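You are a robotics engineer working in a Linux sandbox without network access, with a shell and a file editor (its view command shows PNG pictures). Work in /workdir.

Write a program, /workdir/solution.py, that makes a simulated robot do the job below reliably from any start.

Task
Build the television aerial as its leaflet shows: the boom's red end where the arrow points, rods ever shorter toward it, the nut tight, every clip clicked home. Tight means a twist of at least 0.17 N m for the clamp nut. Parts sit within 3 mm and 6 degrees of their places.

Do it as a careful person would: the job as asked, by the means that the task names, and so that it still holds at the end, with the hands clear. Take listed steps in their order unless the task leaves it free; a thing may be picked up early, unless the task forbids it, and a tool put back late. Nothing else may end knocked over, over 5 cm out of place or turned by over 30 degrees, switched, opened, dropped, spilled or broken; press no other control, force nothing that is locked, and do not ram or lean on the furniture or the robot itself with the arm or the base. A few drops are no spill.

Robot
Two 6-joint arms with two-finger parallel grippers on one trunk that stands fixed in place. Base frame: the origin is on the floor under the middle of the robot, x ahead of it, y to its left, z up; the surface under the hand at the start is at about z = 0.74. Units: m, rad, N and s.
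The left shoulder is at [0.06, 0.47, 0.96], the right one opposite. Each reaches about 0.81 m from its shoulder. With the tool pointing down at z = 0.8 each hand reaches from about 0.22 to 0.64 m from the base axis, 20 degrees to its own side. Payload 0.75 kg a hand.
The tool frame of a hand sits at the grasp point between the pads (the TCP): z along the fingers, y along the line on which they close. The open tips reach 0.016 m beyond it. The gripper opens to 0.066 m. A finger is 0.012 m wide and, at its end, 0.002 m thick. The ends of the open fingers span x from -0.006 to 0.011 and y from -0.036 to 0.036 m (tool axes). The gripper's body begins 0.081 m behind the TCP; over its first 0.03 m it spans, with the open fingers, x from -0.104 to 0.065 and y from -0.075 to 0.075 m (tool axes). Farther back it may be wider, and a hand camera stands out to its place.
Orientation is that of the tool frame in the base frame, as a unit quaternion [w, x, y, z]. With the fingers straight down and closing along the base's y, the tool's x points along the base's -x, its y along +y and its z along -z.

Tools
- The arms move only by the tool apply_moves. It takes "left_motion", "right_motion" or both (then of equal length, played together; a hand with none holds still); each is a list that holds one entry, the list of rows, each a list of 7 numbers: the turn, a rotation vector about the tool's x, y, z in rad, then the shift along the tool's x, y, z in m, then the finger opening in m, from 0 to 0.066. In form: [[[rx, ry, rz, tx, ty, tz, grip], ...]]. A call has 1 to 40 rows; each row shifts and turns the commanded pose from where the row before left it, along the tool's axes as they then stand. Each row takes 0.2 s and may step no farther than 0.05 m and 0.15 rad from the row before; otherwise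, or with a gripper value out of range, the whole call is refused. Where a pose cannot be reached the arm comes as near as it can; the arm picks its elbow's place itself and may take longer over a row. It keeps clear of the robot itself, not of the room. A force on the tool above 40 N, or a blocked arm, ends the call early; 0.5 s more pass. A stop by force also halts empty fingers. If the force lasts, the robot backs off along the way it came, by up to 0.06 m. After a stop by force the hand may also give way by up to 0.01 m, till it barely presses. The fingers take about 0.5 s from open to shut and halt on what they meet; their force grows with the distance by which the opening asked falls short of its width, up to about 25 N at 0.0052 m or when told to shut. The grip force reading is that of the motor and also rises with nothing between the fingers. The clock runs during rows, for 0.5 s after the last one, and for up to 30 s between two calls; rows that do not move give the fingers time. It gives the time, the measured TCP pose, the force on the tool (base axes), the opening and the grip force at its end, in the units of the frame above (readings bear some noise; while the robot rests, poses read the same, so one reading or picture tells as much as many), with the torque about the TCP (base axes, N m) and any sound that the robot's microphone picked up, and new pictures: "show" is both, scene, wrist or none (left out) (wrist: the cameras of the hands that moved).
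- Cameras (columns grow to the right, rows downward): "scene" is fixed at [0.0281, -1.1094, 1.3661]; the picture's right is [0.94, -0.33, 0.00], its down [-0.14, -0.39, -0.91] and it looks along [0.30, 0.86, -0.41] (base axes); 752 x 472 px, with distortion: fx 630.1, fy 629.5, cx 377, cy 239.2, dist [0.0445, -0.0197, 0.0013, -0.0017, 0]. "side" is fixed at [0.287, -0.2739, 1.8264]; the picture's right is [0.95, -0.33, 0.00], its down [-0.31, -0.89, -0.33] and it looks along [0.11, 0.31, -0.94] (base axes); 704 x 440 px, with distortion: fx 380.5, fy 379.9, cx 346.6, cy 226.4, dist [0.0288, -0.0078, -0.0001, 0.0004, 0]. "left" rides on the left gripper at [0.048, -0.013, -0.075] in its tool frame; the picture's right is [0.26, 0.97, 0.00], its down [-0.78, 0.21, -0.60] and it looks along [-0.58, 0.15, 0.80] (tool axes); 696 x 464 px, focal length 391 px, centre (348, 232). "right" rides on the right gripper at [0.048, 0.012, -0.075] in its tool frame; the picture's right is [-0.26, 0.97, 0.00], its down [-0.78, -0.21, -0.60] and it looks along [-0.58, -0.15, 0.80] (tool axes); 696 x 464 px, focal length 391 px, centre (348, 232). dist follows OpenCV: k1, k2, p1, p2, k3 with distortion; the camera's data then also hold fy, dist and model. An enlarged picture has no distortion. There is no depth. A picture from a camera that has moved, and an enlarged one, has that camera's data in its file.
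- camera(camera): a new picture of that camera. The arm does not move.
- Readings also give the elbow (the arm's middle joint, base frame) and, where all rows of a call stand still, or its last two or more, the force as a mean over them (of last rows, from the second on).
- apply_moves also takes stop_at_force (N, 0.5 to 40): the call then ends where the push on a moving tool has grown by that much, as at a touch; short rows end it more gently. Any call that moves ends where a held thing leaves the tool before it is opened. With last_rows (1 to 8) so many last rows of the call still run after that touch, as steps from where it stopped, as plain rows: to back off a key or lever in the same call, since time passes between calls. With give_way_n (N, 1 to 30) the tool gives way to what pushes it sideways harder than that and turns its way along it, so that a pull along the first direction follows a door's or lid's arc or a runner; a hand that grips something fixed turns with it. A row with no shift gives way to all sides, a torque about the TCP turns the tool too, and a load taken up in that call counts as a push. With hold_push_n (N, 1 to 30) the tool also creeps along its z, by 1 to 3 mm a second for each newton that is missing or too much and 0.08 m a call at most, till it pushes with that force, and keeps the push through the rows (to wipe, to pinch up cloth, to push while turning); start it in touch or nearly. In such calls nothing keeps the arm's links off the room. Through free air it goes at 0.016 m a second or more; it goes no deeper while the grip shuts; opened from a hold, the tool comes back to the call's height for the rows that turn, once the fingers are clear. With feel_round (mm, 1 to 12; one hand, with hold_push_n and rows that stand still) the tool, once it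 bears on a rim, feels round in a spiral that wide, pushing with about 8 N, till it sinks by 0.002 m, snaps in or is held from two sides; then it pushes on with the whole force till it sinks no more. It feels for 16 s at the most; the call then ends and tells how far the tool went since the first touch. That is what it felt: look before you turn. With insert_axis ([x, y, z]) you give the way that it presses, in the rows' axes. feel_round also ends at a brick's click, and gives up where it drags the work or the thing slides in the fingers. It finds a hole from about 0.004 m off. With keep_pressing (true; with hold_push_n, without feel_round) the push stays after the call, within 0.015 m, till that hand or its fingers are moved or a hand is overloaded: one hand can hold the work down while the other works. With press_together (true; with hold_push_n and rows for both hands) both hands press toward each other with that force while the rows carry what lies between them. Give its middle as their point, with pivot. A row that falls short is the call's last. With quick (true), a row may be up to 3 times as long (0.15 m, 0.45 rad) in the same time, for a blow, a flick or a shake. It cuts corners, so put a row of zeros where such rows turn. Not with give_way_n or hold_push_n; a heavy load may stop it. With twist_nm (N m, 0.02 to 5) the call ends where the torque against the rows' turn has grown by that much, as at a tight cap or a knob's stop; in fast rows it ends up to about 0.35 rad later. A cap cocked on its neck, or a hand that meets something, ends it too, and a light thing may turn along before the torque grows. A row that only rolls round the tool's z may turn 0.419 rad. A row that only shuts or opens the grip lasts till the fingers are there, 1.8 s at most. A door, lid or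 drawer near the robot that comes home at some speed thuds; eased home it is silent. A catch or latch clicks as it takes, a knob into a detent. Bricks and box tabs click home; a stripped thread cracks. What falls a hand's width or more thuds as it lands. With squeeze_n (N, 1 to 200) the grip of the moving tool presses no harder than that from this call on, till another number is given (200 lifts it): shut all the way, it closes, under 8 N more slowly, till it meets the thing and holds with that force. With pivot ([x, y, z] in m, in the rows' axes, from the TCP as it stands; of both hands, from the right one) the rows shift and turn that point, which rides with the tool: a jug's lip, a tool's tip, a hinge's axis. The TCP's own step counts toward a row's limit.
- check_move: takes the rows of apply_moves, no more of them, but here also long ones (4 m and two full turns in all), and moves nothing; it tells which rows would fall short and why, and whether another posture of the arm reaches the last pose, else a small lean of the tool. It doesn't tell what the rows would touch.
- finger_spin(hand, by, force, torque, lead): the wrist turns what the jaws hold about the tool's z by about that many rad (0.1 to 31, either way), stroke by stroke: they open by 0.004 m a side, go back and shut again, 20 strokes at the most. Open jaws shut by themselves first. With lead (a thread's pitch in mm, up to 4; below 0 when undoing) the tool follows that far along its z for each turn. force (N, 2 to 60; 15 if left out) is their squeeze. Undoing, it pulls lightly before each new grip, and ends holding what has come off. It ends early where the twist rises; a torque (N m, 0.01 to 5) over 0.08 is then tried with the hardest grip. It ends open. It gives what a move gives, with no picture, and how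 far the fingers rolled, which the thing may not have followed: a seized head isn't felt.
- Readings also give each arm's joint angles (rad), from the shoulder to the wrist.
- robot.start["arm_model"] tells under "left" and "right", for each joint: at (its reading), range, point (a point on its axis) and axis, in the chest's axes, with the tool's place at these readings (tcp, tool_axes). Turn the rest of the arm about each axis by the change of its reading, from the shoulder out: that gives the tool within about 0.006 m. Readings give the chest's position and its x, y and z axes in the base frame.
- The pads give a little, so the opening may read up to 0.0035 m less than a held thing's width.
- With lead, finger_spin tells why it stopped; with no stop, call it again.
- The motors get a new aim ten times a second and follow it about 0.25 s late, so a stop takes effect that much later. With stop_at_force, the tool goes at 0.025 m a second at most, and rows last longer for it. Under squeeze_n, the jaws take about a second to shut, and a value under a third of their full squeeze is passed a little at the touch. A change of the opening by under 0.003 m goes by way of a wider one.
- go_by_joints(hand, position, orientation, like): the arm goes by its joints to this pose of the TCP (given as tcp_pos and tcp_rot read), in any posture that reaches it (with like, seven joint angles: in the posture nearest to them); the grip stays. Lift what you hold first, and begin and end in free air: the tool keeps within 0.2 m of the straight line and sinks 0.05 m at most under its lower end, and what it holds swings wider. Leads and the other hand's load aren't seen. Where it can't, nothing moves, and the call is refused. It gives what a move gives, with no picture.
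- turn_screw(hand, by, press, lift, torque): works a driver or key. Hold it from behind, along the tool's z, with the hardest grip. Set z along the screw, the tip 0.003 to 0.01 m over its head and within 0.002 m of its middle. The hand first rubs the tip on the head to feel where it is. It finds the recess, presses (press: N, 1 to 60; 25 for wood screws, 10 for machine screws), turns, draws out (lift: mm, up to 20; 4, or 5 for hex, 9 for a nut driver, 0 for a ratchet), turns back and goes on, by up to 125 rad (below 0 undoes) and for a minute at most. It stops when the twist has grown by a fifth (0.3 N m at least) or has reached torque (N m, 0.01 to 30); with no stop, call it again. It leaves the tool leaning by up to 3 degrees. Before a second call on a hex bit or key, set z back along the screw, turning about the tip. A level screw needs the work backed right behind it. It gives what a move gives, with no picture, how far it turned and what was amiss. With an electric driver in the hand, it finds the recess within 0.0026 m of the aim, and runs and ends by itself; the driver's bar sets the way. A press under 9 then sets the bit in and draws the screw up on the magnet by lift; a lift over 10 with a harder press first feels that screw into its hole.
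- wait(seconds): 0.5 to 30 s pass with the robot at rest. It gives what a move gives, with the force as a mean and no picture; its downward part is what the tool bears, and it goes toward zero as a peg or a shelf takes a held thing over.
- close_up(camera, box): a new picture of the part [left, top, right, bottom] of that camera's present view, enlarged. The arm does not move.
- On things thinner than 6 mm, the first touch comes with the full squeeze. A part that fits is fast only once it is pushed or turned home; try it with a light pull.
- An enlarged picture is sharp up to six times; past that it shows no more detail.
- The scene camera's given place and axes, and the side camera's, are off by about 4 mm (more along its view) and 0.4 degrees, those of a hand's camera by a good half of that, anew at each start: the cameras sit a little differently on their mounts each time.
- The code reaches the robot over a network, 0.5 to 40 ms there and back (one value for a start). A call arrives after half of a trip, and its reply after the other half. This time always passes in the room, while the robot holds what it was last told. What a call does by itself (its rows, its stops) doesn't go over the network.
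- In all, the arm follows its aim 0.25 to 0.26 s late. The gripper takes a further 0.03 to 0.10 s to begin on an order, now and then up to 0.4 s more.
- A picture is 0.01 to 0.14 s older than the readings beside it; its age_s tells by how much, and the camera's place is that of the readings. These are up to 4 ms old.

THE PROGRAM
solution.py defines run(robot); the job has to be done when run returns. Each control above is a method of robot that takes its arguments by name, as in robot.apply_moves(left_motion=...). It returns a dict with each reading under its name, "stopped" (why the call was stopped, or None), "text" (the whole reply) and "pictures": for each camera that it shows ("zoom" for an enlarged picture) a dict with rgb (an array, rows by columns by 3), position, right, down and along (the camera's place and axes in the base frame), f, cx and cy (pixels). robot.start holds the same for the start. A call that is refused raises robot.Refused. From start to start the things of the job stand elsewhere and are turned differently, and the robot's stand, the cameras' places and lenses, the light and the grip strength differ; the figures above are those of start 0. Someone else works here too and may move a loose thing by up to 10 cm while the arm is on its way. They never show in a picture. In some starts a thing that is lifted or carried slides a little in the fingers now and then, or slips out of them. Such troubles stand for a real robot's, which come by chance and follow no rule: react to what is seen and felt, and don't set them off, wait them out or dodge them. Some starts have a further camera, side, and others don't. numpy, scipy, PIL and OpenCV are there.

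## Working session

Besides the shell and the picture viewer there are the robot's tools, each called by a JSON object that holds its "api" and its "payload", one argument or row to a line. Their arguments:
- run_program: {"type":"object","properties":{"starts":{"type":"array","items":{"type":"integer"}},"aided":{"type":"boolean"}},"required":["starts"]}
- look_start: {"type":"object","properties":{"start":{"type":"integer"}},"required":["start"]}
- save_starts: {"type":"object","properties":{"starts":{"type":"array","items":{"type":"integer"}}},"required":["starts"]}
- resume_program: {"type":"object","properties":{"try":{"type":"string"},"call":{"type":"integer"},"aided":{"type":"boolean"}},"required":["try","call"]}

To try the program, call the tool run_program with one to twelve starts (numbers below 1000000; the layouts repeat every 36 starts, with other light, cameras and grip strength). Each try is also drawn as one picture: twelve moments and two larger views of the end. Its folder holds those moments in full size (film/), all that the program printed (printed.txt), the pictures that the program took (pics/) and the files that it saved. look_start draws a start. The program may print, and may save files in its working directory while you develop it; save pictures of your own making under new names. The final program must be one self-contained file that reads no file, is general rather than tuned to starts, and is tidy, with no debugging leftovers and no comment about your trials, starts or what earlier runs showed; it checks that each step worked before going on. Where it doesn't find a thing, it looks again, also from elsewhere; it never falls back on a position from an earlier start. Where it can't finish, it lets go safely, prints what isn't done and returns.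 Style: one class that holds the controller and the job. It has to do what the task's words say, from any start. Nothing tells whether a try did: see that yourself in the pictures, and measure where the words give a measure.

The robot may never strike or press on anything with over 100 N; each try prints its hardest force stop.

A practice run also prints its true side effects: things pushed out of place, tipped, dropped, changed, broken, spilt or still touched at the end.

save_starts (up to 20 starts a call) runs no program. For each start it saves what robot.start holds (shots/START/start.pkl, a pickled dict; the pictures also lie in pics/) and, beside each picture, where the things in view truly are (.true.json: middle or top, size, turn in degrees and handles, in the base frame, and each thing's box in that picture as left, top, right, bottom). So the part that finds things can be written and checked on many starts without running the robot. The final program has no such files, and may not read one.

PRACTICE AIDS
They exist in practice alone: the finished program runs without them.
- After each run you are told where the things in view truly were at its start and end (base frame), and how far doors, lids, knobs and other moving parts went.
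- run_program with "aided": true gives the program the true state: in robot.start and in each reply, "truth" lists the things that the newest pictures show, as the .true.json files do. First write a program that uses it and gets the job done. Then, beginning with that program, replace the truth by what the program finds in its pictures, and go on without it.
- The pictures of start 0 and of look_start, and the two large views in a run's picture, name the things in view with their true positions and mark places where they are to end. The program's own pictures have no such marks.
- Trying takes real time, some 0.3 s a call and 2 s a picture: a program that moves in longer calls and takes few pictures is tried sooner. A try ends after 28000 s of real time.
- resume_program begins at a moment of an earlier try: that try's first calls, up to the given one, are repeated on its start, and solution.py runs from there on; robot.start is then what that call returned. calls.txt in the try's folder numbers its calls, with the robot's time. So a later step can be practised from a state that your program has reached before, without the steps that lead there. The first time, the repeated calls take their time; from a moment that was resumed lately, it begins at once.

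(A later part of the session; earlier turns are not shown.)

```bash
cd /workdir && cat src/00_head.py src/05_shapes.py src/08_gripper.py
```

```text
"""Builds the television aerial as its leaflet shows.

The arms calibrate themselves on a survey with the hand cameras. Each part is
then found by fitting a model of it to the pictures, gripped, measured again in
the fingers, steered to its seat by sight, pressed home and checked.
"""
from types import SimpleNamespace as Record

import cv2
import numpy as np
from scipy.sparse import csr_matrix
from scipy.spatial.transform import Rotation

MM = 0.001
X, Y, Z = np.eye(3)


# ---------------------------------------------------------------- geometry

def turn(vector):
    """Rotation matrix of a rotation vector."""
    return cv2.Rodrigues(np.asarray(vector, float))[0]


def turn_vector(matrix):
    return Rotation.from_matrix(matrix[:3, :3]).as_rotvec()


def frame(position=(0, 0, 0), axes=np.eye(3)):
    pose = np.eye(4)
    pose[:3, :3], pose[:3, 3] = axes, position
    return pose


def inverse(pose):
    return frame(-pose[:3, :3].T @ pose[:3, 3], pose[:3, :3].T)


def apply(pose, points):
    return np.asarray(points) @ pose[:3, :3].T + pose[:3, 3]


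def shifted(pose, shift):
    return frame(pose[:3, 3] + shift, pose[:3, :3])


def nudged(pose, step):
    """The pose shifted by step[:3] and turned about its origin by step[3:]."""
    return frame(pose[:3, 3] + step[:3], turn(step[3:]) @ pose[:3, :3])


def difference(goal, pose):
    """The step that nudges the pose to the goal."""
    return np.r_[goal[:3, 3] - pose[:3, 3], turn_vector(goal[:3, :3] @ pose[:3, :3].T)]


def unit(vectors):
    return vectors / np.maximum(np.linalg.norm(vectors, axis=-1, keepdims=True), 1e-12)


def weight_of(shift, angle):
    """The weight of a pose that is known to within these spreads, each one number or three."""
    return np.diag(np.r_[np.broadcast_to(shift, 3), np.broadcast_to(angle, 3)] ** -2.0)


def weight_at(weight, pivot, pose):
    """A weight that is given in the pivot's frame, restated for steps that nudge the pose."""
    back = pivot[:3, :3].T
    lever = np.cross(np.eye(3), pivot[:3, 3] - pose[:3, 3]).T
    change = np.block([[back, back @ lever], [np.zeros((3, 3)), back]])
    return change.T @ weight @ change


def heading(pose):
    return np.arctan2(pose[1, 0] - pose[0, 1], pose[0, 0] + pose[1, 1])


def tilt(pose):
    return np.arccos(np.clip(pose[..., 2, 2], -1, 1))


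def lean_of(pose):
    """The turn that would bring the pose's steepest axis upright."""
    steepest = np.argmax(np.abs(pose[2, :3]))
    axis = pose[:3, steepest] * np.sign(pose[2, steepest])
    return unit(np.cross(axis, Z)) * np.arccos(min(axis[2], 1))


def wrap(angle):
    return (angle + np.pi) % (2 * np.pi) - np.pi


# --------------------------------------------------------------- the robot

HANDS = ("left", "right")
OPEN = 0.066
DOWN = np.diag([-1.0, 1.0, -1.0])
UPPER_ARM = np.array([0.05955, 0.0, 0.3])
FOREARM, WRIST = 0.3, 0.19974
# Near full stretch the friction of the joints reads as a great force, so the arm is kept short of it.
REACH = np.linalg.norm(UPPER_ARM) + FOREARM - 0.007
JOINT_SIGNS = {"left": np.array([-1, 1, 1, -1, 1, -1]), "right": np.ones(6)}
JOINT_LOW = np.array([-3.0, -1.75, 0.3, -1.5, 0.2, -2.98])
JOINT_HIGH = np.array([3.0, 1.21, 3.0, 1.5, 2.15, 2.98])
# Spread of the calibration: joint zeros, camera shift, camera turn, joint flex.
CALIBRATION_SPREAD = np.array([0.016, 0.012, 0.012, 0.05, 0.03, 0.05]
                              + [0.0002] * 3 + [0.003] * 3 + [0.001, 0.002, 0.015, 0.015])
# How far a thing may seem shifted and turned in one view, as the arm is never quite where it reads.
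VIEW_SLACK = np.array([0.0006] * 3 + [0.003] * 3)


def chain(joints):
    """The tool's pose from the shoulder, and a point and axis of every joint."""
    waist = turn(Z * joints[0])
    upper = waist @ turn(Y * joints[1])
    fore = upper @ turn(Y * joints[2])
    rolled = fore @ turn(Z * joints[3])
    tool = rolled @ turn(Y * joints[4]) @ turn(Z * joints[5])
    elbow = upper @ UPPER_ARM
    wrist = elbow + fore[:, 2] * FOREARM
    points = np.array([np.zeros(3), np.zeros(3), elbow, wrist, wrist, wrist])
    axes = np.array([Z, waist[:, 1], waist[:, 1], fore[:, 2], rolled[:, 1], tool[:, 2]])
    return frame(wrist + tool[:, 2] * WRIST, tool), points, axes


def jacobian(joints):
    tool, points, axes = chain(joints)
    return np.vstack([np.cross(axes, tool[:3, 3] - points).T, axes.T])


def gravity_load(joints):
    """Rough torque of the arm's own weight on each joint."""
    tool, points, axes = chain(joints)
    masses = ((0.65 * points[2], 0.8, 2), ((points[2] + points[3]) / 2, 0.75, 3),
              (points[3] + 0.09 * tool[:3, 2], 0.85, 6))
    load = np.zeros(6)
    for centre, mass, count in masses:
        lever = centre - points[:count]
        load[:count] += 9.81 * mass * (lever[:, 0] * axes[:count, 1] - lever[:, 1] * axes[:count, 0])
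    return load


def solve_joints(position, axes):
    """Elbow-up joint angles for tool poses from the shoulder, or as near as the arm gets."""
    wrist = position - axes[..., 2] * WRIST
    upper, offset = np.linalg.norm(UPPER_ARM), np.arctan2(UPPER_ARM[0], UPPER_ARM[2])
    distance = np.clip(np.linalg.norm(wrist, axis=-1), 0.05, REACH + 0.002)
    bend = np.arccos((distance ** 2 - upper ** 2 - FOREARM ** 2) / (2 * upper * FOREARM))
    waist = np.arctan2(wrist[..., 1], wrist[..., 0])
    shoulder = (np.arctan2(np.hypot(wrist[..., 0], wrist[..., 1]), wrist[..., 2]) - offset
                - np.arctan2(FOREARM * np.sin(bend), upper + FOREARM * np.cos(bend)))
    fore = Rotation.from_euler("ZY", np.stack([waist, shoulder + bend + offset], -1)).as_matrix()
    rest = np.swapaxes(fore, -1, -2) @ axes
    return np.stack([waist, shoulder, bend + offset, np.arctan2(rest[..., 1, 2], rest[..., 0, 2]),
                     tilt(rest), np.arctan2(rest[..., 2, 1], -rest[..., 2, 0])], -1)


def dead_band(joints):
    """How far each motor's aim is from its joint while that turns backward, and forward."""
    load = abs(gravity_load(joints)[1])
    return np.array([[-2, -12 - 4.2 * load, -11, -2, -4, -2.5], [2, -0.8 * load, 0, 2, 2, 2]]) * 0.001


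# ------------------------------------------------------------------ shapes

# Each paint's colour at the standard exposure, its darkest shade, its darkest when facing up, and its lightest.
PAINTS = {
    "black": ((45, 45, 45), 0.1, 0.1, 1.7), "white": ((235, 235, 230), 0.42, 0.88, 1.4),
    "metal": ((190, 188, 186), 0.42, 0.8, 1.8), "rod": ((190, 190, 190), 0.42, 0.8, 1.8),
    "brown": ((120, 80, 56), 0.4, 0.7, 1.4), "red": ((200, 56, 52), 0.35, 0.7, 1.5),
    "orange": ((215, 118, 48), 0.4, 0.7, 1.5), "yellow": ((230, 205, 66), 0.4, 0.7, 1.4),
    "green": ((60, 144, 76), 0.35, 0.7, 1.5), "blue": ((56, 94, 172), 0.35, 0.7, 1.5),
    "purple": ((130, 76, 164), 0.35, 0.7, 1.5), "grey": ((141, 142, 144), 0.4, 0.7, 1.25),
    "board": ((45, 105, 55), 0.4, 0.5, 1.6), "copper": ((190, 100, 45), 0.3, 0.3, 1.6),
}
PAINT_TABLE = np.float32([np.log([*np.add(colour, 8), *shades]) for colour, *shades in PAINTS.values()])
# Highlights on the polished rods pass for edges, so these count for less.
PAINT_TRUST = np.array([0.2 if paint == "rod" else 1 for paint in PAINTS])
GLARE = 0.4


def likeness(colours, paint, facing_up=False):
    """From 0 to 1, how well colours pass for a paint, given by its number."""
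    wanted = PAINT_TABLE[paint]
    red, green, blue = np.moveaxis(np.log(colours + 8) - wanted[..., :3], -1, 0)
    shade = (red + green + blue) / 3
    hue = ((red - shade) ** 2 + (green - shade) ** 2 + (blue - shade) ** 2) / (
        0.13 + 0.45 * wanted[..., :3].std(-1)) ** 2
    beyond = np.maximum(shade - wanted[..., 5], wanted[..., 3 + facing_up] - shade).clip(0) / (0.2 - 0.13 * facing_up)
    return 1 / (1 + (0.4 * (hue + beyond ** 2)) ** 2)


def pick(record, chosen):
    return Record(**{name: values[chosen] for name, values in vars(record).items()})


def cut(starts, ends, first, second, paint, rounding):
    """Edges in short pieces: the two ends, the normals of the two faces, rounding and paint."""
    counts = (np.linalg.norm(ends - starts, axis=1) / 0.012).astype(int) + 1
    rows = np.repeat(np.c_[starts, ends, first, second], counts, axis=0)
    step = np.repeat((ends - starts) / counts[:, None], counts, axis=0)
    rows[:, :3] += step * np.concatenate([np.arange(count) for count in counts])[:, None]
    rows[:, 3:6] = rows[:, :3] + step
    return np.c_[rows, np.full((len(rows), 2), [rounding * MM, list(PAINTS).index(paint)])]


def solid(lower, upper, paint, rounding=0.0):
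    """The convex solid between two polygons. Shapes are drawn up in mm."""
    lower, upper = np.multiply(lower, MM), np.multiply(upper, MM)
    count, after = len(lower), np.roll(np.arange(len(lower)), -1)
    anchors = np.vstack([(lower + upper + lower[after] + upper[after]) / 4, lower.mean(0), upper.mean(0)])
    normals = unit(np.vstack([np.cross(upper[after] - lower, upper - lower[after])]
                             + [np.cross(end, end[after]).sum(0) for end in (lower, upper)]))
    normals *= np.sign(((anchors - anchors[count:].mean(0)) * normals).sum(1, keepdims=True))
    sides = normals[:count]
    edges = cut(np.vstack([lower, upper, lower[after]]), np.vstack([lower[after], upper[after], upper[after]]),
                np.tile(sides, (3, 1)), np.vstack([np.repeat(normals[count:], count, 0), sides[after]]),
                paint, rounding)
    return Record(edges=edges, planes=np.c_[normals, (normals * anchors).sum(1)], rounding=rounding * MM,
                  corners=np.vstack([lower, upper]))


def prism(polygon, axis, span, paint, rounding=0.0):
    return solid(*(np.insert(np.asarray(polygon, float), axis, end, axis=1) for end in span), paint, rounding)


def both(span):
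    return (-span / 2, span / 2) if np.isscalar(span) else span


def block(x, y, z, paint, rounding=0.0):
    """A box; each side is a pair of bounds or a length about zero."""
    (x0, x1), (y0, y1) = both(x), both(y)
    return prism([(x0, y0), (x1, y0), (x1, y1), (x0, y1)], 2, both(z), paint, rounding)


def circle(diameter, centre=(0, 0), count=24):
    angles = np.arange(count) * 2 * np.pi / count
    radius = diameter / 2 * (1 + (np.pi / count) ** 2 / 4)
    return np.c_[np.cos(angles), np.sin(angles)] * radius + centre


def tube(start, end, diameter, paint):
    along = unit(np.subtract(end, start))
    across = unit(np.cross(along, X if abs(along[2]) > 0.9 else Z))
    ring = circle(diameter, count=12) @ [across, np.cross(along, across)]
    return solid(start + ring, end + ring, paint)


def mark(polygon, height, paint, facing=1):
    """A hole or a print on a level face."""
    corners = np.insert(np.asarray(polygon, float), 2, height, axis=1) * MM
    normals = np.tile(Z * facing, (len(corners), 1))
    return Record(edges=cut(corners, np.roll(corners, -1, 0), normals, normals, paint, 0), planes=None)


def moved(piece, pose):
    edges = piece.edges.copy()
    edges[:, :12] = (edges[:, :12].reshape(-1, 3) @ pose[:3, :3].T).reshape(-1, 12)
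    edges[:, :6] += np.tile(pose[:3, 3], 2)
    if piece.planes is None:
        return Record(edges=edges, planes=None)
    normals = piece.planes[:, :3] @ pose[:3, :3].T
    return Record(edges=edges, planes=np.c_[normals, piece.planes[:, 3] + normals @ pose[:3, 3]],
                  rounding=piece.rounding, corners=apply(pose, piece.corners))


def shape_of(*pieces):
    """Joins solids and marks into a shape that can be drawn, looked past and bumped into."""
    solids = [piece for piece in pieces if piece.planes is not None]
    edges = np.vstack([piece.edges for piece in pieces])
    start, end, first, second = np.split(edges[:, :12], 4, axis=1)
    bend = (first * second).sum(1)
    skin = np.vstack([start, (2 * start + end) / 3, (start + 2 * end) / 3, end])
    low, high = skin.min(0), skin.max(0)
    centre = (low + high) / 2
    skin = skin[np.argsort(-np.linalg.norm(skin - centre, axis=1))]
    skin = skin[np.unique(np.round(skin / 0.003), axis=0, return_index=True)[1]]
    return Record(
        start=start, end=end, first=first, second=second, rounding=edges[:, 12:13],
        paint=edges[:, 13].astype(int), flat=bend > 0.9999, smooth=(bend > 0.8) & (bend <= 0.9999),
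        corner=(first + second) / (1 + bend[:, None]), skin=skin, centre=centre,
        low=low, high=high, radius=np.linalg.norm(skin - centre, axis=1).max(),
        planes=np.vstack([piece.planes for piece in solids]), corners=[piece.corners for piece in solids],
        give=np.concatenate([[0.0002 + piece.rounding / 2] * len(piece.planes) for piece in solids]),
        groups=np.cumsum([0] + [len(piece.planes) for piece in solids[:-1]]))


def clearance(shape, points):
    """How far each point is outside the shape; below zero, inside."""
    heights = points @ shape.planes[:, :3].T - shape.planes[:, 3]
    return np.maximum.reduceat(heights, shape.groups, axis=-1).min(-1)


def gap_between(first, second, limit=0.03):
    """The least distance between two shapes at their poses, up to a limit."""
    gap = limit
    for (shape, pose), (other, other_pose) in ((first, second), (second, first)):
        points = apply(inverse(pose) @ other_pose, other.skin)
        points = points[np.all((points > shape.low - gap) & (points < shape.high + gap), axis=1)]
        if len(points):
            gap = min(gap, clearance(shape, points).min())
    return gap


def hides(shape, points, eye):
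    """Which points the shape hides from the eye."""
    normals = shape.planes[:, :3].T.astype(np.float32)
    offsets = (shape.planes[:, 3] - shape.give).astype(np.float32)
    near = points.astype(np.float32) @ normals - offsets
    rise = eye.astype(np.float32) @ normals - offsets - near
    share = -near / np.where(rise == 0, 1e-9, rise)
    enter = np.maximum.reduceat(np.where(rise < 0, share, 0), shape.groups, axis=1)
    leave = np.minimum.reduceat(np.where(rise >= 0, share, 1), shape.groups, axis=1)
    return (enter < leave).any(1)


def finger_pieces(side, gap=0.0):
    """A finger's blade, base and knuckle, in the tool's axes."""
    def section(x0, x1, y0, y1, z):
        return [(x, side * (y + gap / 2), z) for x, y in ((x0, y0), (x1, y0), (x1, y1), (x0, y1))]

    waist = section(-21.3, 18.4, 5.45, 26.2, -36.6)
    return (solid(section(-1.75, 8.3, 0, 1.55, 16.05), waist, "black"),
            solid(waist, section(-25, 26, 6.5, 24, -68), "black"),
            prism(circle(19, (18.4, -50), 16), 1, (side * (5.3 + gap / 2), side * (24 + gap / 2)), "black"))


FINGERS = {side: shape_of(*finger_pieces(side)) for side in (-1, 1)}
PAD_MIDDLE, FINGER_END = 0.0033, 0.016
# The rail, the motor, the camera and the housing opposite it.
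PALM = shape_of(block(50, 150, (-105, -78), "black"), block(70, 70, (-200, -105), "black"),
                block((25, 66), 56, (-100, -66), "black"), block((-106, -25), 60, (-150, -100), "black"))
```

```bash
cd /workdir && cat src/10_parts.py src/30_class.py src/40_motion.py
```

```text
# --------------------------------------------------------------- the parts
# Each part is drawn upright, with its origin at the middle of its underside and x along the boom.

BOOM_HOLES = {"bracket": -191, "dipole": -137, "brown": -91.3, "red": -46.3, "nut": 0, "orange": 42,
              "yellow": 75, "green": 108, "blue": 141, "purple": 174, "grey": 207}
DIRECTOR_LENGTHS = {"red": 149, "brown": 156, "orange": 142, "yellow": 135, "green": 128, "blue": 121,
                    "purple": 114, "grey": 107}
HALF_TURNS = (0, np.pi)
ANY_TURN = np.radians(np.arange(0, 360, 20))


def clip_pieces(length, paint):
    """The two legs and the peg with which a part clips onto the boom."""
    legs = [prism(np.multiply([(9.4, 0), (11.55, 0), (11.55, 9.1), (7.8, 9.1), (7.8, 1.5)], (side, 1)),
                  0, both(length), paint, 0.15) for side in (-1, 1)]
    return [*legs, prism(circle(6, count=12), 2, (3, 9.1), paint)]


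def rod_pieces(length, paint):
    end = length / 2
    return [block(12.05, 23.1, (9.1, 20.9), paint, 0.7), *clip_pieces(12.1, paint),
            tube((0, 5.7 - end, 15), (0, end - 5.7, 15), 5.9, "rod"),
            *[tube((0, side * (end - 5.7), 15), (0, side * end, 15), 6.4, paint) for side in (-1, 1)]]


def foot_pieces():
    wall = [(8, 56.1), (12, 56.1), (12, 63.1), (9.6, 63.1), (8, 61.5)]
    arrow = [(44.7, -4.8), (58.3, -4.8), (58.3, -12.5), (73.2, 0), (58.3, 12.5), (58.3, 4.8), (44.7, 4.8)]
    tip = [np.c_[circle(diameter, count=12), [height] * 12] for diameter, height in ((6, 85.5), (4, 87.9))]
    return [block(179.4, 113.2, (0, 17.9), "black", 6), block(32, 23.7, (17.9, 56.1), "black", 0.5),
            *[prism(np.multiply(wall, (side, 1)), 0, both(32), "black") for side in (-1, 1)],
            prism(circle(6, count=12), 2, (56.1, 85.5), "metal"), solid(*tip, "metal"),
            prism(circle(11.2, (0, -40.1), 6), 2, (17.9, 20.4), "metal"),
            prism(circle(5.1, (0, -40.1), 12), 2, (20.4, 32.3), "metal"),
            mark(np.add(arrow, (0, -32.3)), 18.1, "red")]


def boom_pieces():
    return [block((-211, 214), 15.1, (0, 15.1), "metal", 0.1), block((214, 224), 14.6, (0.2, 14.8), "red", 0.7),
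            block((-217, -211), 14.6, (0.2, 14.8), "black", 0.7),
            *[mark(circle(6.6, (x, 0), 12), height, "metal", facing)
              for x in BOOM_HOLES.values() for height, facing in ((15.1, 1), (0, -1))]]


def dipole_pieces():
    bend = [(12 * np.cos(angle), 68 + 12 * np.sin(angle), 11) for angle in np.linspace(0, np.pi, 6)]
    loop = [(12, -21, 11), (12, -80, 11), (-2, -80, 11), (-12, -71, 11), (-12, -21, 11)]
    wires = ([(12, 21, 11), *bend, (-12, 21, 11)], loop)
    return [block(39, 42.9, (9.1, 13), "black", 0.6), *clip_pieces(27, "black"),
            *[block((side * 12.9, side * 16), 35.9, (13, 19.9), "black", 0.6) for side in (-1, 1)],
            *[block(25.8, (side * 14.9, side * 18), (13, 19.9), "black", 0.6) for side in (-1, 1)],
            *[tube(start, end, 3.9, "rod") for wire in wires for start, end in zip(wire, wire[1:])]]


def bracket_pieces():
    posts = ((14, 71), (-20, 35))
    return [block(43.8, 22.9, (9.1, 15), "black", 0.6), *clip_pieces(43.8, "black"),
            *[block((x - 7.85, x + 7.85), 14.9, (15, top), "black", 0.4) for x, top in posts],
            *[mark(circle(7.2, (x, 0), 12), top, "black") for x, top in posts]]


def balun_pieces():
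    return [block(24.2, 28.2, (0, 1.5), "board", 0.1), block(12, 14, (1.5, 15.6), "black", 2),
            *[block(13, (y - 0.45, y + 0.45), (1.5, 16.1), "copper") for y in (-3, -1, 1, 3)]]


def nut_pieces():
    return [prism(circle(19.4), 2, (0, 6.3), "black"), prism(circle(21.9), 2, (6.3, 16), "black"),
            mark(circle(6.6), 16, "black"), mark(circle(6.6), 0, "black", -1)]


def grips_at(point, closing, width, around=None, depth=4.5, cost=0.0, seats=True):
    """The ways to hold a part at a point (mm): between two faces, or anywhere around an axis.

    The fingertips reach beyond the point by the depth. Some grips serve only to move a part about."""
    grips = []
    for spin in np.radians((0, 180) if around is None else np.arange(0, 360, 10 + 10 * around[2])):
        across = turn((Z if closing[2] == 0 else X) * spin if around is None else around * spin) @ closing
        first = unit(np.cross(across, Z if abs(across[2]) < 0.99 else X))
        for lean in np.radians(np.arange(0, 360, 7.5)):
            forward = turn(across * lean) @ first
            if around is None or around[2] or abs(forward @ around) < 0.6:
                axes = np.array([np.cross(across, forward), across, forward]).T
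                pad = np.array([PAD_MIDDLE, 0, FINGER_END - depth * MM])
                grips.append(Record(tool=frame(np.multiply(point, MM) - axes @ pad, axes), pad=pad,
                                    width=width * MM, cost=cost, seats=seats))
    return grips


def landmark(paint, point, size, reach=5, tries=8, on_rod=False):
    """The patch of paint by which a part is spotted, how far off that may be, and how many spots to try."""
    return Record(paint=list(PAINTS).index(paint), point=np.multiply(point, MM), size=size * MM, reach=reach * MM,
                  tries=tries, on_rod=on_rod)


def part_of(name, pieces, spotted_by, grips, base=None, seat=(0, 0, 0), entry=9, turns=(0,), sides=(), clicks=True):
    """A part: how it looks and is held, where it sits on its base, and how far it slides in to get there.

    The turns about z are those that leave it the same; the sides are axes on which it can also lie."""
    grips = Record(**{field: np.array([vars(grip)[field] for grip in grips]) for field in vars(grips[0])})
    return Record(name=name, pieces=pieces, shape=shape_of(*pieces), landmark=spotted_by, grips=grips, base=base,
                  seat=frame(np.multiply(seat, MM)), entry=entry * MM, turns=turns, sides=sides, clicks=clicks,
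                  pose=None, fitting=None, spoiled=[])


def make_parts():
    """The parts, in the order of the leaflet."""
    def rod(name, length, paint, base, seat):
        grips = grips_at((0, 0, 17), X, 12)
        for y in (-26, 26):
            grips += grips_at((0, y, 15), X, 6, around=Y, depth=2.5, cost=1.5, seats=False)
        spotted_by = landmark(paint, (0, 0, 14), 16, tries=24 if paint in ("grey", "white") else 8, on_rod=True)
        return part_of(name, rod_pieces(length, paint), spotted_by, grips, base, seat, turns=HALF_TURNS, sides=(X, -X))

    parts = [
        part_of("foot", foot_pieces(), landmark("red", (59, -32, 18), 16, tries=12), grips_at((0, 0, 47), Y, 24, depth=7)
                + grips_at((0, 0, 47), X, 32, depth=7)),
        part_of("knob", [prism(circle(22.1), 2, (0, 16.1), "white", 0.8)], landmark("white", (0, 0, 10), 22, tries=16),
                grips_at((0, 0, 12.5), X, 22, around=Z, depth=4), "foot", (0, -40.1, 20.5), 12, ANY_TURN, (X,)),
        part_of("boom", boom_pieces(), landmark("red", (219, 0, 8), 12, tries=12), grips_at((0, 0, 12), Y, 15, depth=4)
                + grips_at((0, 0, 7.5), Z, 15, depth=1, seats=False), "foot", (0, 0, 56.1), 32,
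                sides=(Y,), clicks=False),
        part_of("washer", [prism(circle(12), 2, (0, 1.6), "metal"), mark(circle(6.6), 1.6, "metal")], landmark("metal", (0, 0, 1), 11, tries=40),
                grips_at((0, 0, 0.8), X, 12, around=Z, depth=2.5), "foot", (0, 0, 71.2), 17, ANY_TURN, clicks=False),
        part_of("nut", nut_pieces(), landmark("black", (0, 0, 10), 22), grips_at((0, 0, 12), X, 22, around=Z, depth=4), "foot", (0, 0, 72.8), 15,
                ANY_TURN, (X,), clicks=False),
        *[rod(paint + " director", length, paint, "boom", (BOOM_HOLES[paint], 0, 6))
          for paint, length in DIRECTOR_LENGTHS.items()],
        part_of("dipole", dipole_pieces(), landmark("black", (0, 0, 14), 40), grips_at((0, 0, 11), Y, 43, depth=2.5)
                + grips_at((0, 0, 17.5), X, 32, depth=3, cost=1), "boom", (BOOM_HOLES["dipole"], 0, 6)),
        part_of("balun", balun_pieces(), landmark("board", (0, 0, 2), 26, reach=7.5), grips_at((0, 0, 12.5), Y, 14, depth=4)
                + grips_at((0, 0, 12.5), X, 13, depth=4, cost=0.5),
                "dipole", (0, 0, 13), 7, HALF_TURNS),
        part_of("cover", [block(39, 42.9, (0, 20.8), "white", 0.7)], landmark("white", (0, 0, 14), 40, reach=7.5),
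                grips_at((0, 0, 14), X, 39) + grips_at((0, 0, 14), Y, 43), "dipole", (0, 0, 13), 7, HALF_TURNS, (X, Y)),
        part_of("bracket", bracket_pieces(), landmark("black", (3, 0, 20), 28, reach=12.5), grips_at((0, 0, 12), Y, 23)
                + grips_at((14, 0, 45), X, 15.7, depth=3, cost=1, seats=False),
                "boom", (BOOM_HOLES["bracket"], 0, 6), sides=(Y, -Y, X)),
        rod("low reflector", 175, "white", "bracket", (-20, 0, 25.9)),
        rod("high reflector", 175, "white", "bracket", (14, 0, 61.9)),
    ]
    return {part.name: part for part in parts}


# ---------------------------------------------------------------- the bench

TABLE = 0.74
HOVER = 0.07
CELL = 0.002
BENCH = np.dstack(np.meshgrid(np.arange(0.2, 0.82, CELL), np.arange(-0.72, 0.72, CELL), 0, indexing="ij"))
# The value of an edge map where nothing can be seen: as good as a poor edge.
BLANK = 60
# Survey stations: x and sideways distance of the spot looked at, range, yaw and lean of the tool.
SURVEY = ((0.36, 0.20, 0.33, 0.3, -0.35), (0.34, 0.02, 0.33, 0.9, -0.3), (0.54, 0.02, 0.36, 0.6, -0.05),
          (0.60, 0.16, 0.33, -0.3, 0.05), (0.62, 0.34, 0.32, 0.9, 0.0), (0.56, 0.48, 0.32, -0.2, -0.15),
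          (0.36, 0.50, 0.32, -1.2, -0.3), (0.40, 0.34, 0.30, -0.7, -0.25))


class AerialBuilder:
    """The controller of both arms, and the job."""

    def __init__(self, robot):
        self.robot = robot
        self.sounds = ""
        self.arms = {}
        start = robot.start
        for hand in HANDS:
            w, *xyz = start[hand + "_tcp_rot"]
            tool = frame(start[hand + "_tcp_pos"], Rotation.from_quat([*xyz, w]).as_matrix())
            picture = start["pictures"].get(hand) or robot.camera(camera=hand)["pictures"][hand]
            axes = np.array([picture["right"], picture["down"], picture["along"]]).T
            camera = frame(picture["position"], Rotation.from_matrix(axes).as_matrix())
            shoulder = np.add(start["chest position"], start["arm_model"][hand]["point"][1])
            self.arms[hand] = Record(
                hand=hand, side=np.sign(shoulder[1]), shoulder=shoulder,
                mount=inverse(tool) @ camera, calibration=np.zeros(len(CALIBRATION_SPREAD)),
                slack=np.zeros(6), opening=OPEN, held=None, parked=False, cast=np.ones(3))
        self.parts = make_parts()
        self.table = TABLE
        self.read(start)

    # ------------------------------------------------------------ kinematics

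    def read(self, reply):
        """Takes in the readings of a reply."""
        self.reply = reply
        self.sounds += " ".join(line for line in reply["text"].split("\n") if "sound" in line)
        for hand, arm in self.arms.items():
            joints = np.delete(reply[hand + "_joint angles"], 2) * JOINT_SIGNS[hand]
            miss = reply[hand + "_tcp_pos"] - arm.shoulder - chain(joints)[0][:3, 3]
            moves = jacobian(joints)[:3]
            arm.joints = joints + moves.T @ np.linalg.solve(moves @ moves.T + 0.2 * np.eye(3), miss)
            arm.width = reply[hand + "_width"]
            arm.tool = self.tool_pose(arm, arm.joints)
            if arm.held:
                self.put(arm.held, arm.tool @ arm.hold)

    @staticmethod
    def joint_error(joints, calibration):
        return calibration[:6] + np.r_[0, calibration[12:], 0] * gravity_load(joints)

    def tool_pose(self, arm, joints, calibration=None):
        """Where the tool truly is at these joint readings."""
        calibration = arm.calibration if calibration is None else calibration
        return shifted(chain(joints + self.joint_error(joints, calibration))[0], arm.shoulder)

    @staticmethod
    def camera_mount(arm, calibration=None):
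        return nudged(np.eye(4), (arm.calibration if calibration is None else calibration)[6:12]) @ arm.mount

    @staticmethod
    def within_reach(arm, tool):
        """The pose, drawn level toward the shoulder as far as the arm needs."""
        wrist = tool[:3, 3] - tool[:3, 2] * WRIST - arm.shoulder
        excess = max(np.hypot(*wrist[:2]) - np.sqrt(REACH ** 2 - wrist[2] ** 2), 0)
        return shifted(tool, -excess * unit(wrist * [1, 1, 0]))

    def joints_for(self, arm, tool):
        """The joint readings at which the tool truly has this pose, or comes nearest to it."""
        joints = solve_joints(self.within_reach(arm, tool)[:3, 3] - arm.shoulder, tool[:3, :3])
        joints -= self.joint_error(joints - arm.calibration[:6], arm.calibration)
        return np.clip(wrap(joints), JOINT_LOW, JOINT_HIGH)

    # ---------------------------------------------------------------- motion

    def trace(self, arm, goals, pace=0.042):
        """Joint angles, one set a row, along straight lines through the goal poses."""
        path = [arm.joints]
        for goal in goals:
            first, last = path[-1], self.joints_for(arm, goal)
            origin, end = self.tool_pose(arm, first), self.tool_pose(arm, last)
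            shift = end[:3, 3] - origin[:3, 3]
            between = [chain(first + share * (last - first))[0] for share in np.linspace(0, 1, 5)]
            angle = sum(np.linalg.norm(difference(a, b)[3:]) for a, b in zip(between, between[1:]))
            count = int(np.ceil(max(np.linalg.norm(shift) / pace, angle / min(0.135, 5 * pace), 1)))
            shares = list(np.arange(1, count + 1) / count)
            if goal is goals[-1] and max(np.linalg.norm(shift), angle / 5) / count > 0.012:
                shares.insert(-1, 1 - 0.2 / count)
            for share in shares:
                blend = first + share * (last - first)
                joints = self.joints_for(arm, frame(origin[:3, 3] + share * shift, self.tool_pose(arm, blend)[:3, :3]))
                joints[5] = np.clip(blend[5] + wrap(joints[5] - blend[5]), JOINT_LOW[5], JOINT_HIGH[5])
                path.append(joints)
        return path[1:]

    @staticmethod
    def rows_for(arm, path):
        """Rows that lead each motor's aim by its dead band, the final aim and each joint's last stroke."""
        joints, slack = arm.joints, arm.slack.copy()
        pose, strokes, rows = chain(joints + slack)[0], np.zeros(6), []
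        for goal in path:
            change = np.where(np.abs(goal - joints) > 0.0004, goal - joints, 0)
            strokes = np.where(change * strokes < 0, 0, strokes) + change
            slack = np.where(change == 0, slack, np.where(change < 0, *dead_band(goal)))
            joints = joints + change
            step = inverse(pose) @ chain(joints + slack)[0]
            rotation, shift = turn_vector(step), step[:3, 3]
            count = int(max(np.linalg.norm(shift) / 0.0495, np.linalg.norm(rotation) / 0.149)) + 1
            for index in range(count):
                local = turn(rotation * index / count).T @ shift / count
                rows.append([*map(float, rotation / count), *map(float, local), float(arm.opening)])
            pose = pose @ step
        return rows, joints + slack, strokes

    def follow(self, paths, touching=False, show="none", **options):
        """Plays a joint path for each hand given; says whether that ran to its end."""
        plans = {hand: self.rows_for(self.arms[hand], path) for hand, path in paths.items()}
        length = max(len(plan[0]) for plan in plans.values())
        for first in range(0, length, 40):
            motions = {}
            for hand, (rows, _, _) in plans.items():
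                rest = [[0.0] * 6 + [float(self.arms[hand].opening)]] * (length - len(rows))
                motions[hand + "_motion"] = [(rows + rest)[first:first + 40]]
            self.read(self.robot.apply_moves(**motions, show=show if first + 40 >= length else "none", **options))
            if self.reply["stopped"]:
                break
        for hand, (_, aim, strokes) in plans.items():
            arm = self.arms[hand]
            band, arm.slack, arm.parked = dead_band(arm.joints), aim - arm.joints, False
            if self.reply["stopped"] or "hold_push_n" in options:
                arm.slack = band.mean(0)
            elif not touching:
                edge = np.where(strokes < 0, *band)
                short = arm.slack - edge
                has_moved = (strokes != 0) & (np.abs(strokes) - short * np.sign(strokes) > 0.001)
                arm.slack = np.where(has_moved, edge + np.clip(short / 2, -0.003, 0.003), np.clip(arm.slack, *band))
        return not self.reply["stopped"]

    def move(self, arm, *goals, opening=None, pace=0.042, **options):
        if opening is not None:
            arm.opening = min(opening, OPEN)
        return self.follow({arm.hand: self.trace(arm, goals, pace)}, **options)

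    def set_opening(self, arm, opening, rows=1, **options):
        arm.opening = min(opening, OPEN)
        return self.follow({arm.hand: [arm.joints] * rows}, touching=True, **options)

    def settle(self, arm, goal, point=(0, 0, 0), tolerance=0.0005, tries=4):
        """Brings a point that rides with the tool to where it is with the tool at the goal.

        The wrist takes out the last of the miss, as it sticks less than the arm."""
        for _ in range(tries):
            miss = apply(goal, point) - apply(arm.tool, point)
            twist = difference(goal, arm.tool)[3:]
            self.say('   settle', miss * 1e3, twist * 1e3)  #DEV
            if abs(miss[2]) > 0.0018 or np.hypot(*miss[:2]) > 0.003 or np.linalg.norm(twist) > 0.04:
                self.move(arm, goal, pace=0.01)
            elif np.hypot(*miss[:2]) > tolerance or abs(twist[2]) > 0.012:
                moves = jacobian(arm.joints)[:, 3:]
                sweep = moves[:3] + np.cross(moves[3:].T, arm.tool[:3, :3] @ point).T
                system = np.vstack([sweep[:2], 0.05 * moves[5], 0.01 * np.eye(3)])
                step = np.linalg.lstsq(system, np.r_[miss[:2], 0.05 * twist[2], 0, 0, 0], rcond=None)[0]
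                self.follow({arm.hand: [arm.joints + np.r_[0, 0, 0, step] * share for share in (0.5, 1)]})
            else:
                return
```

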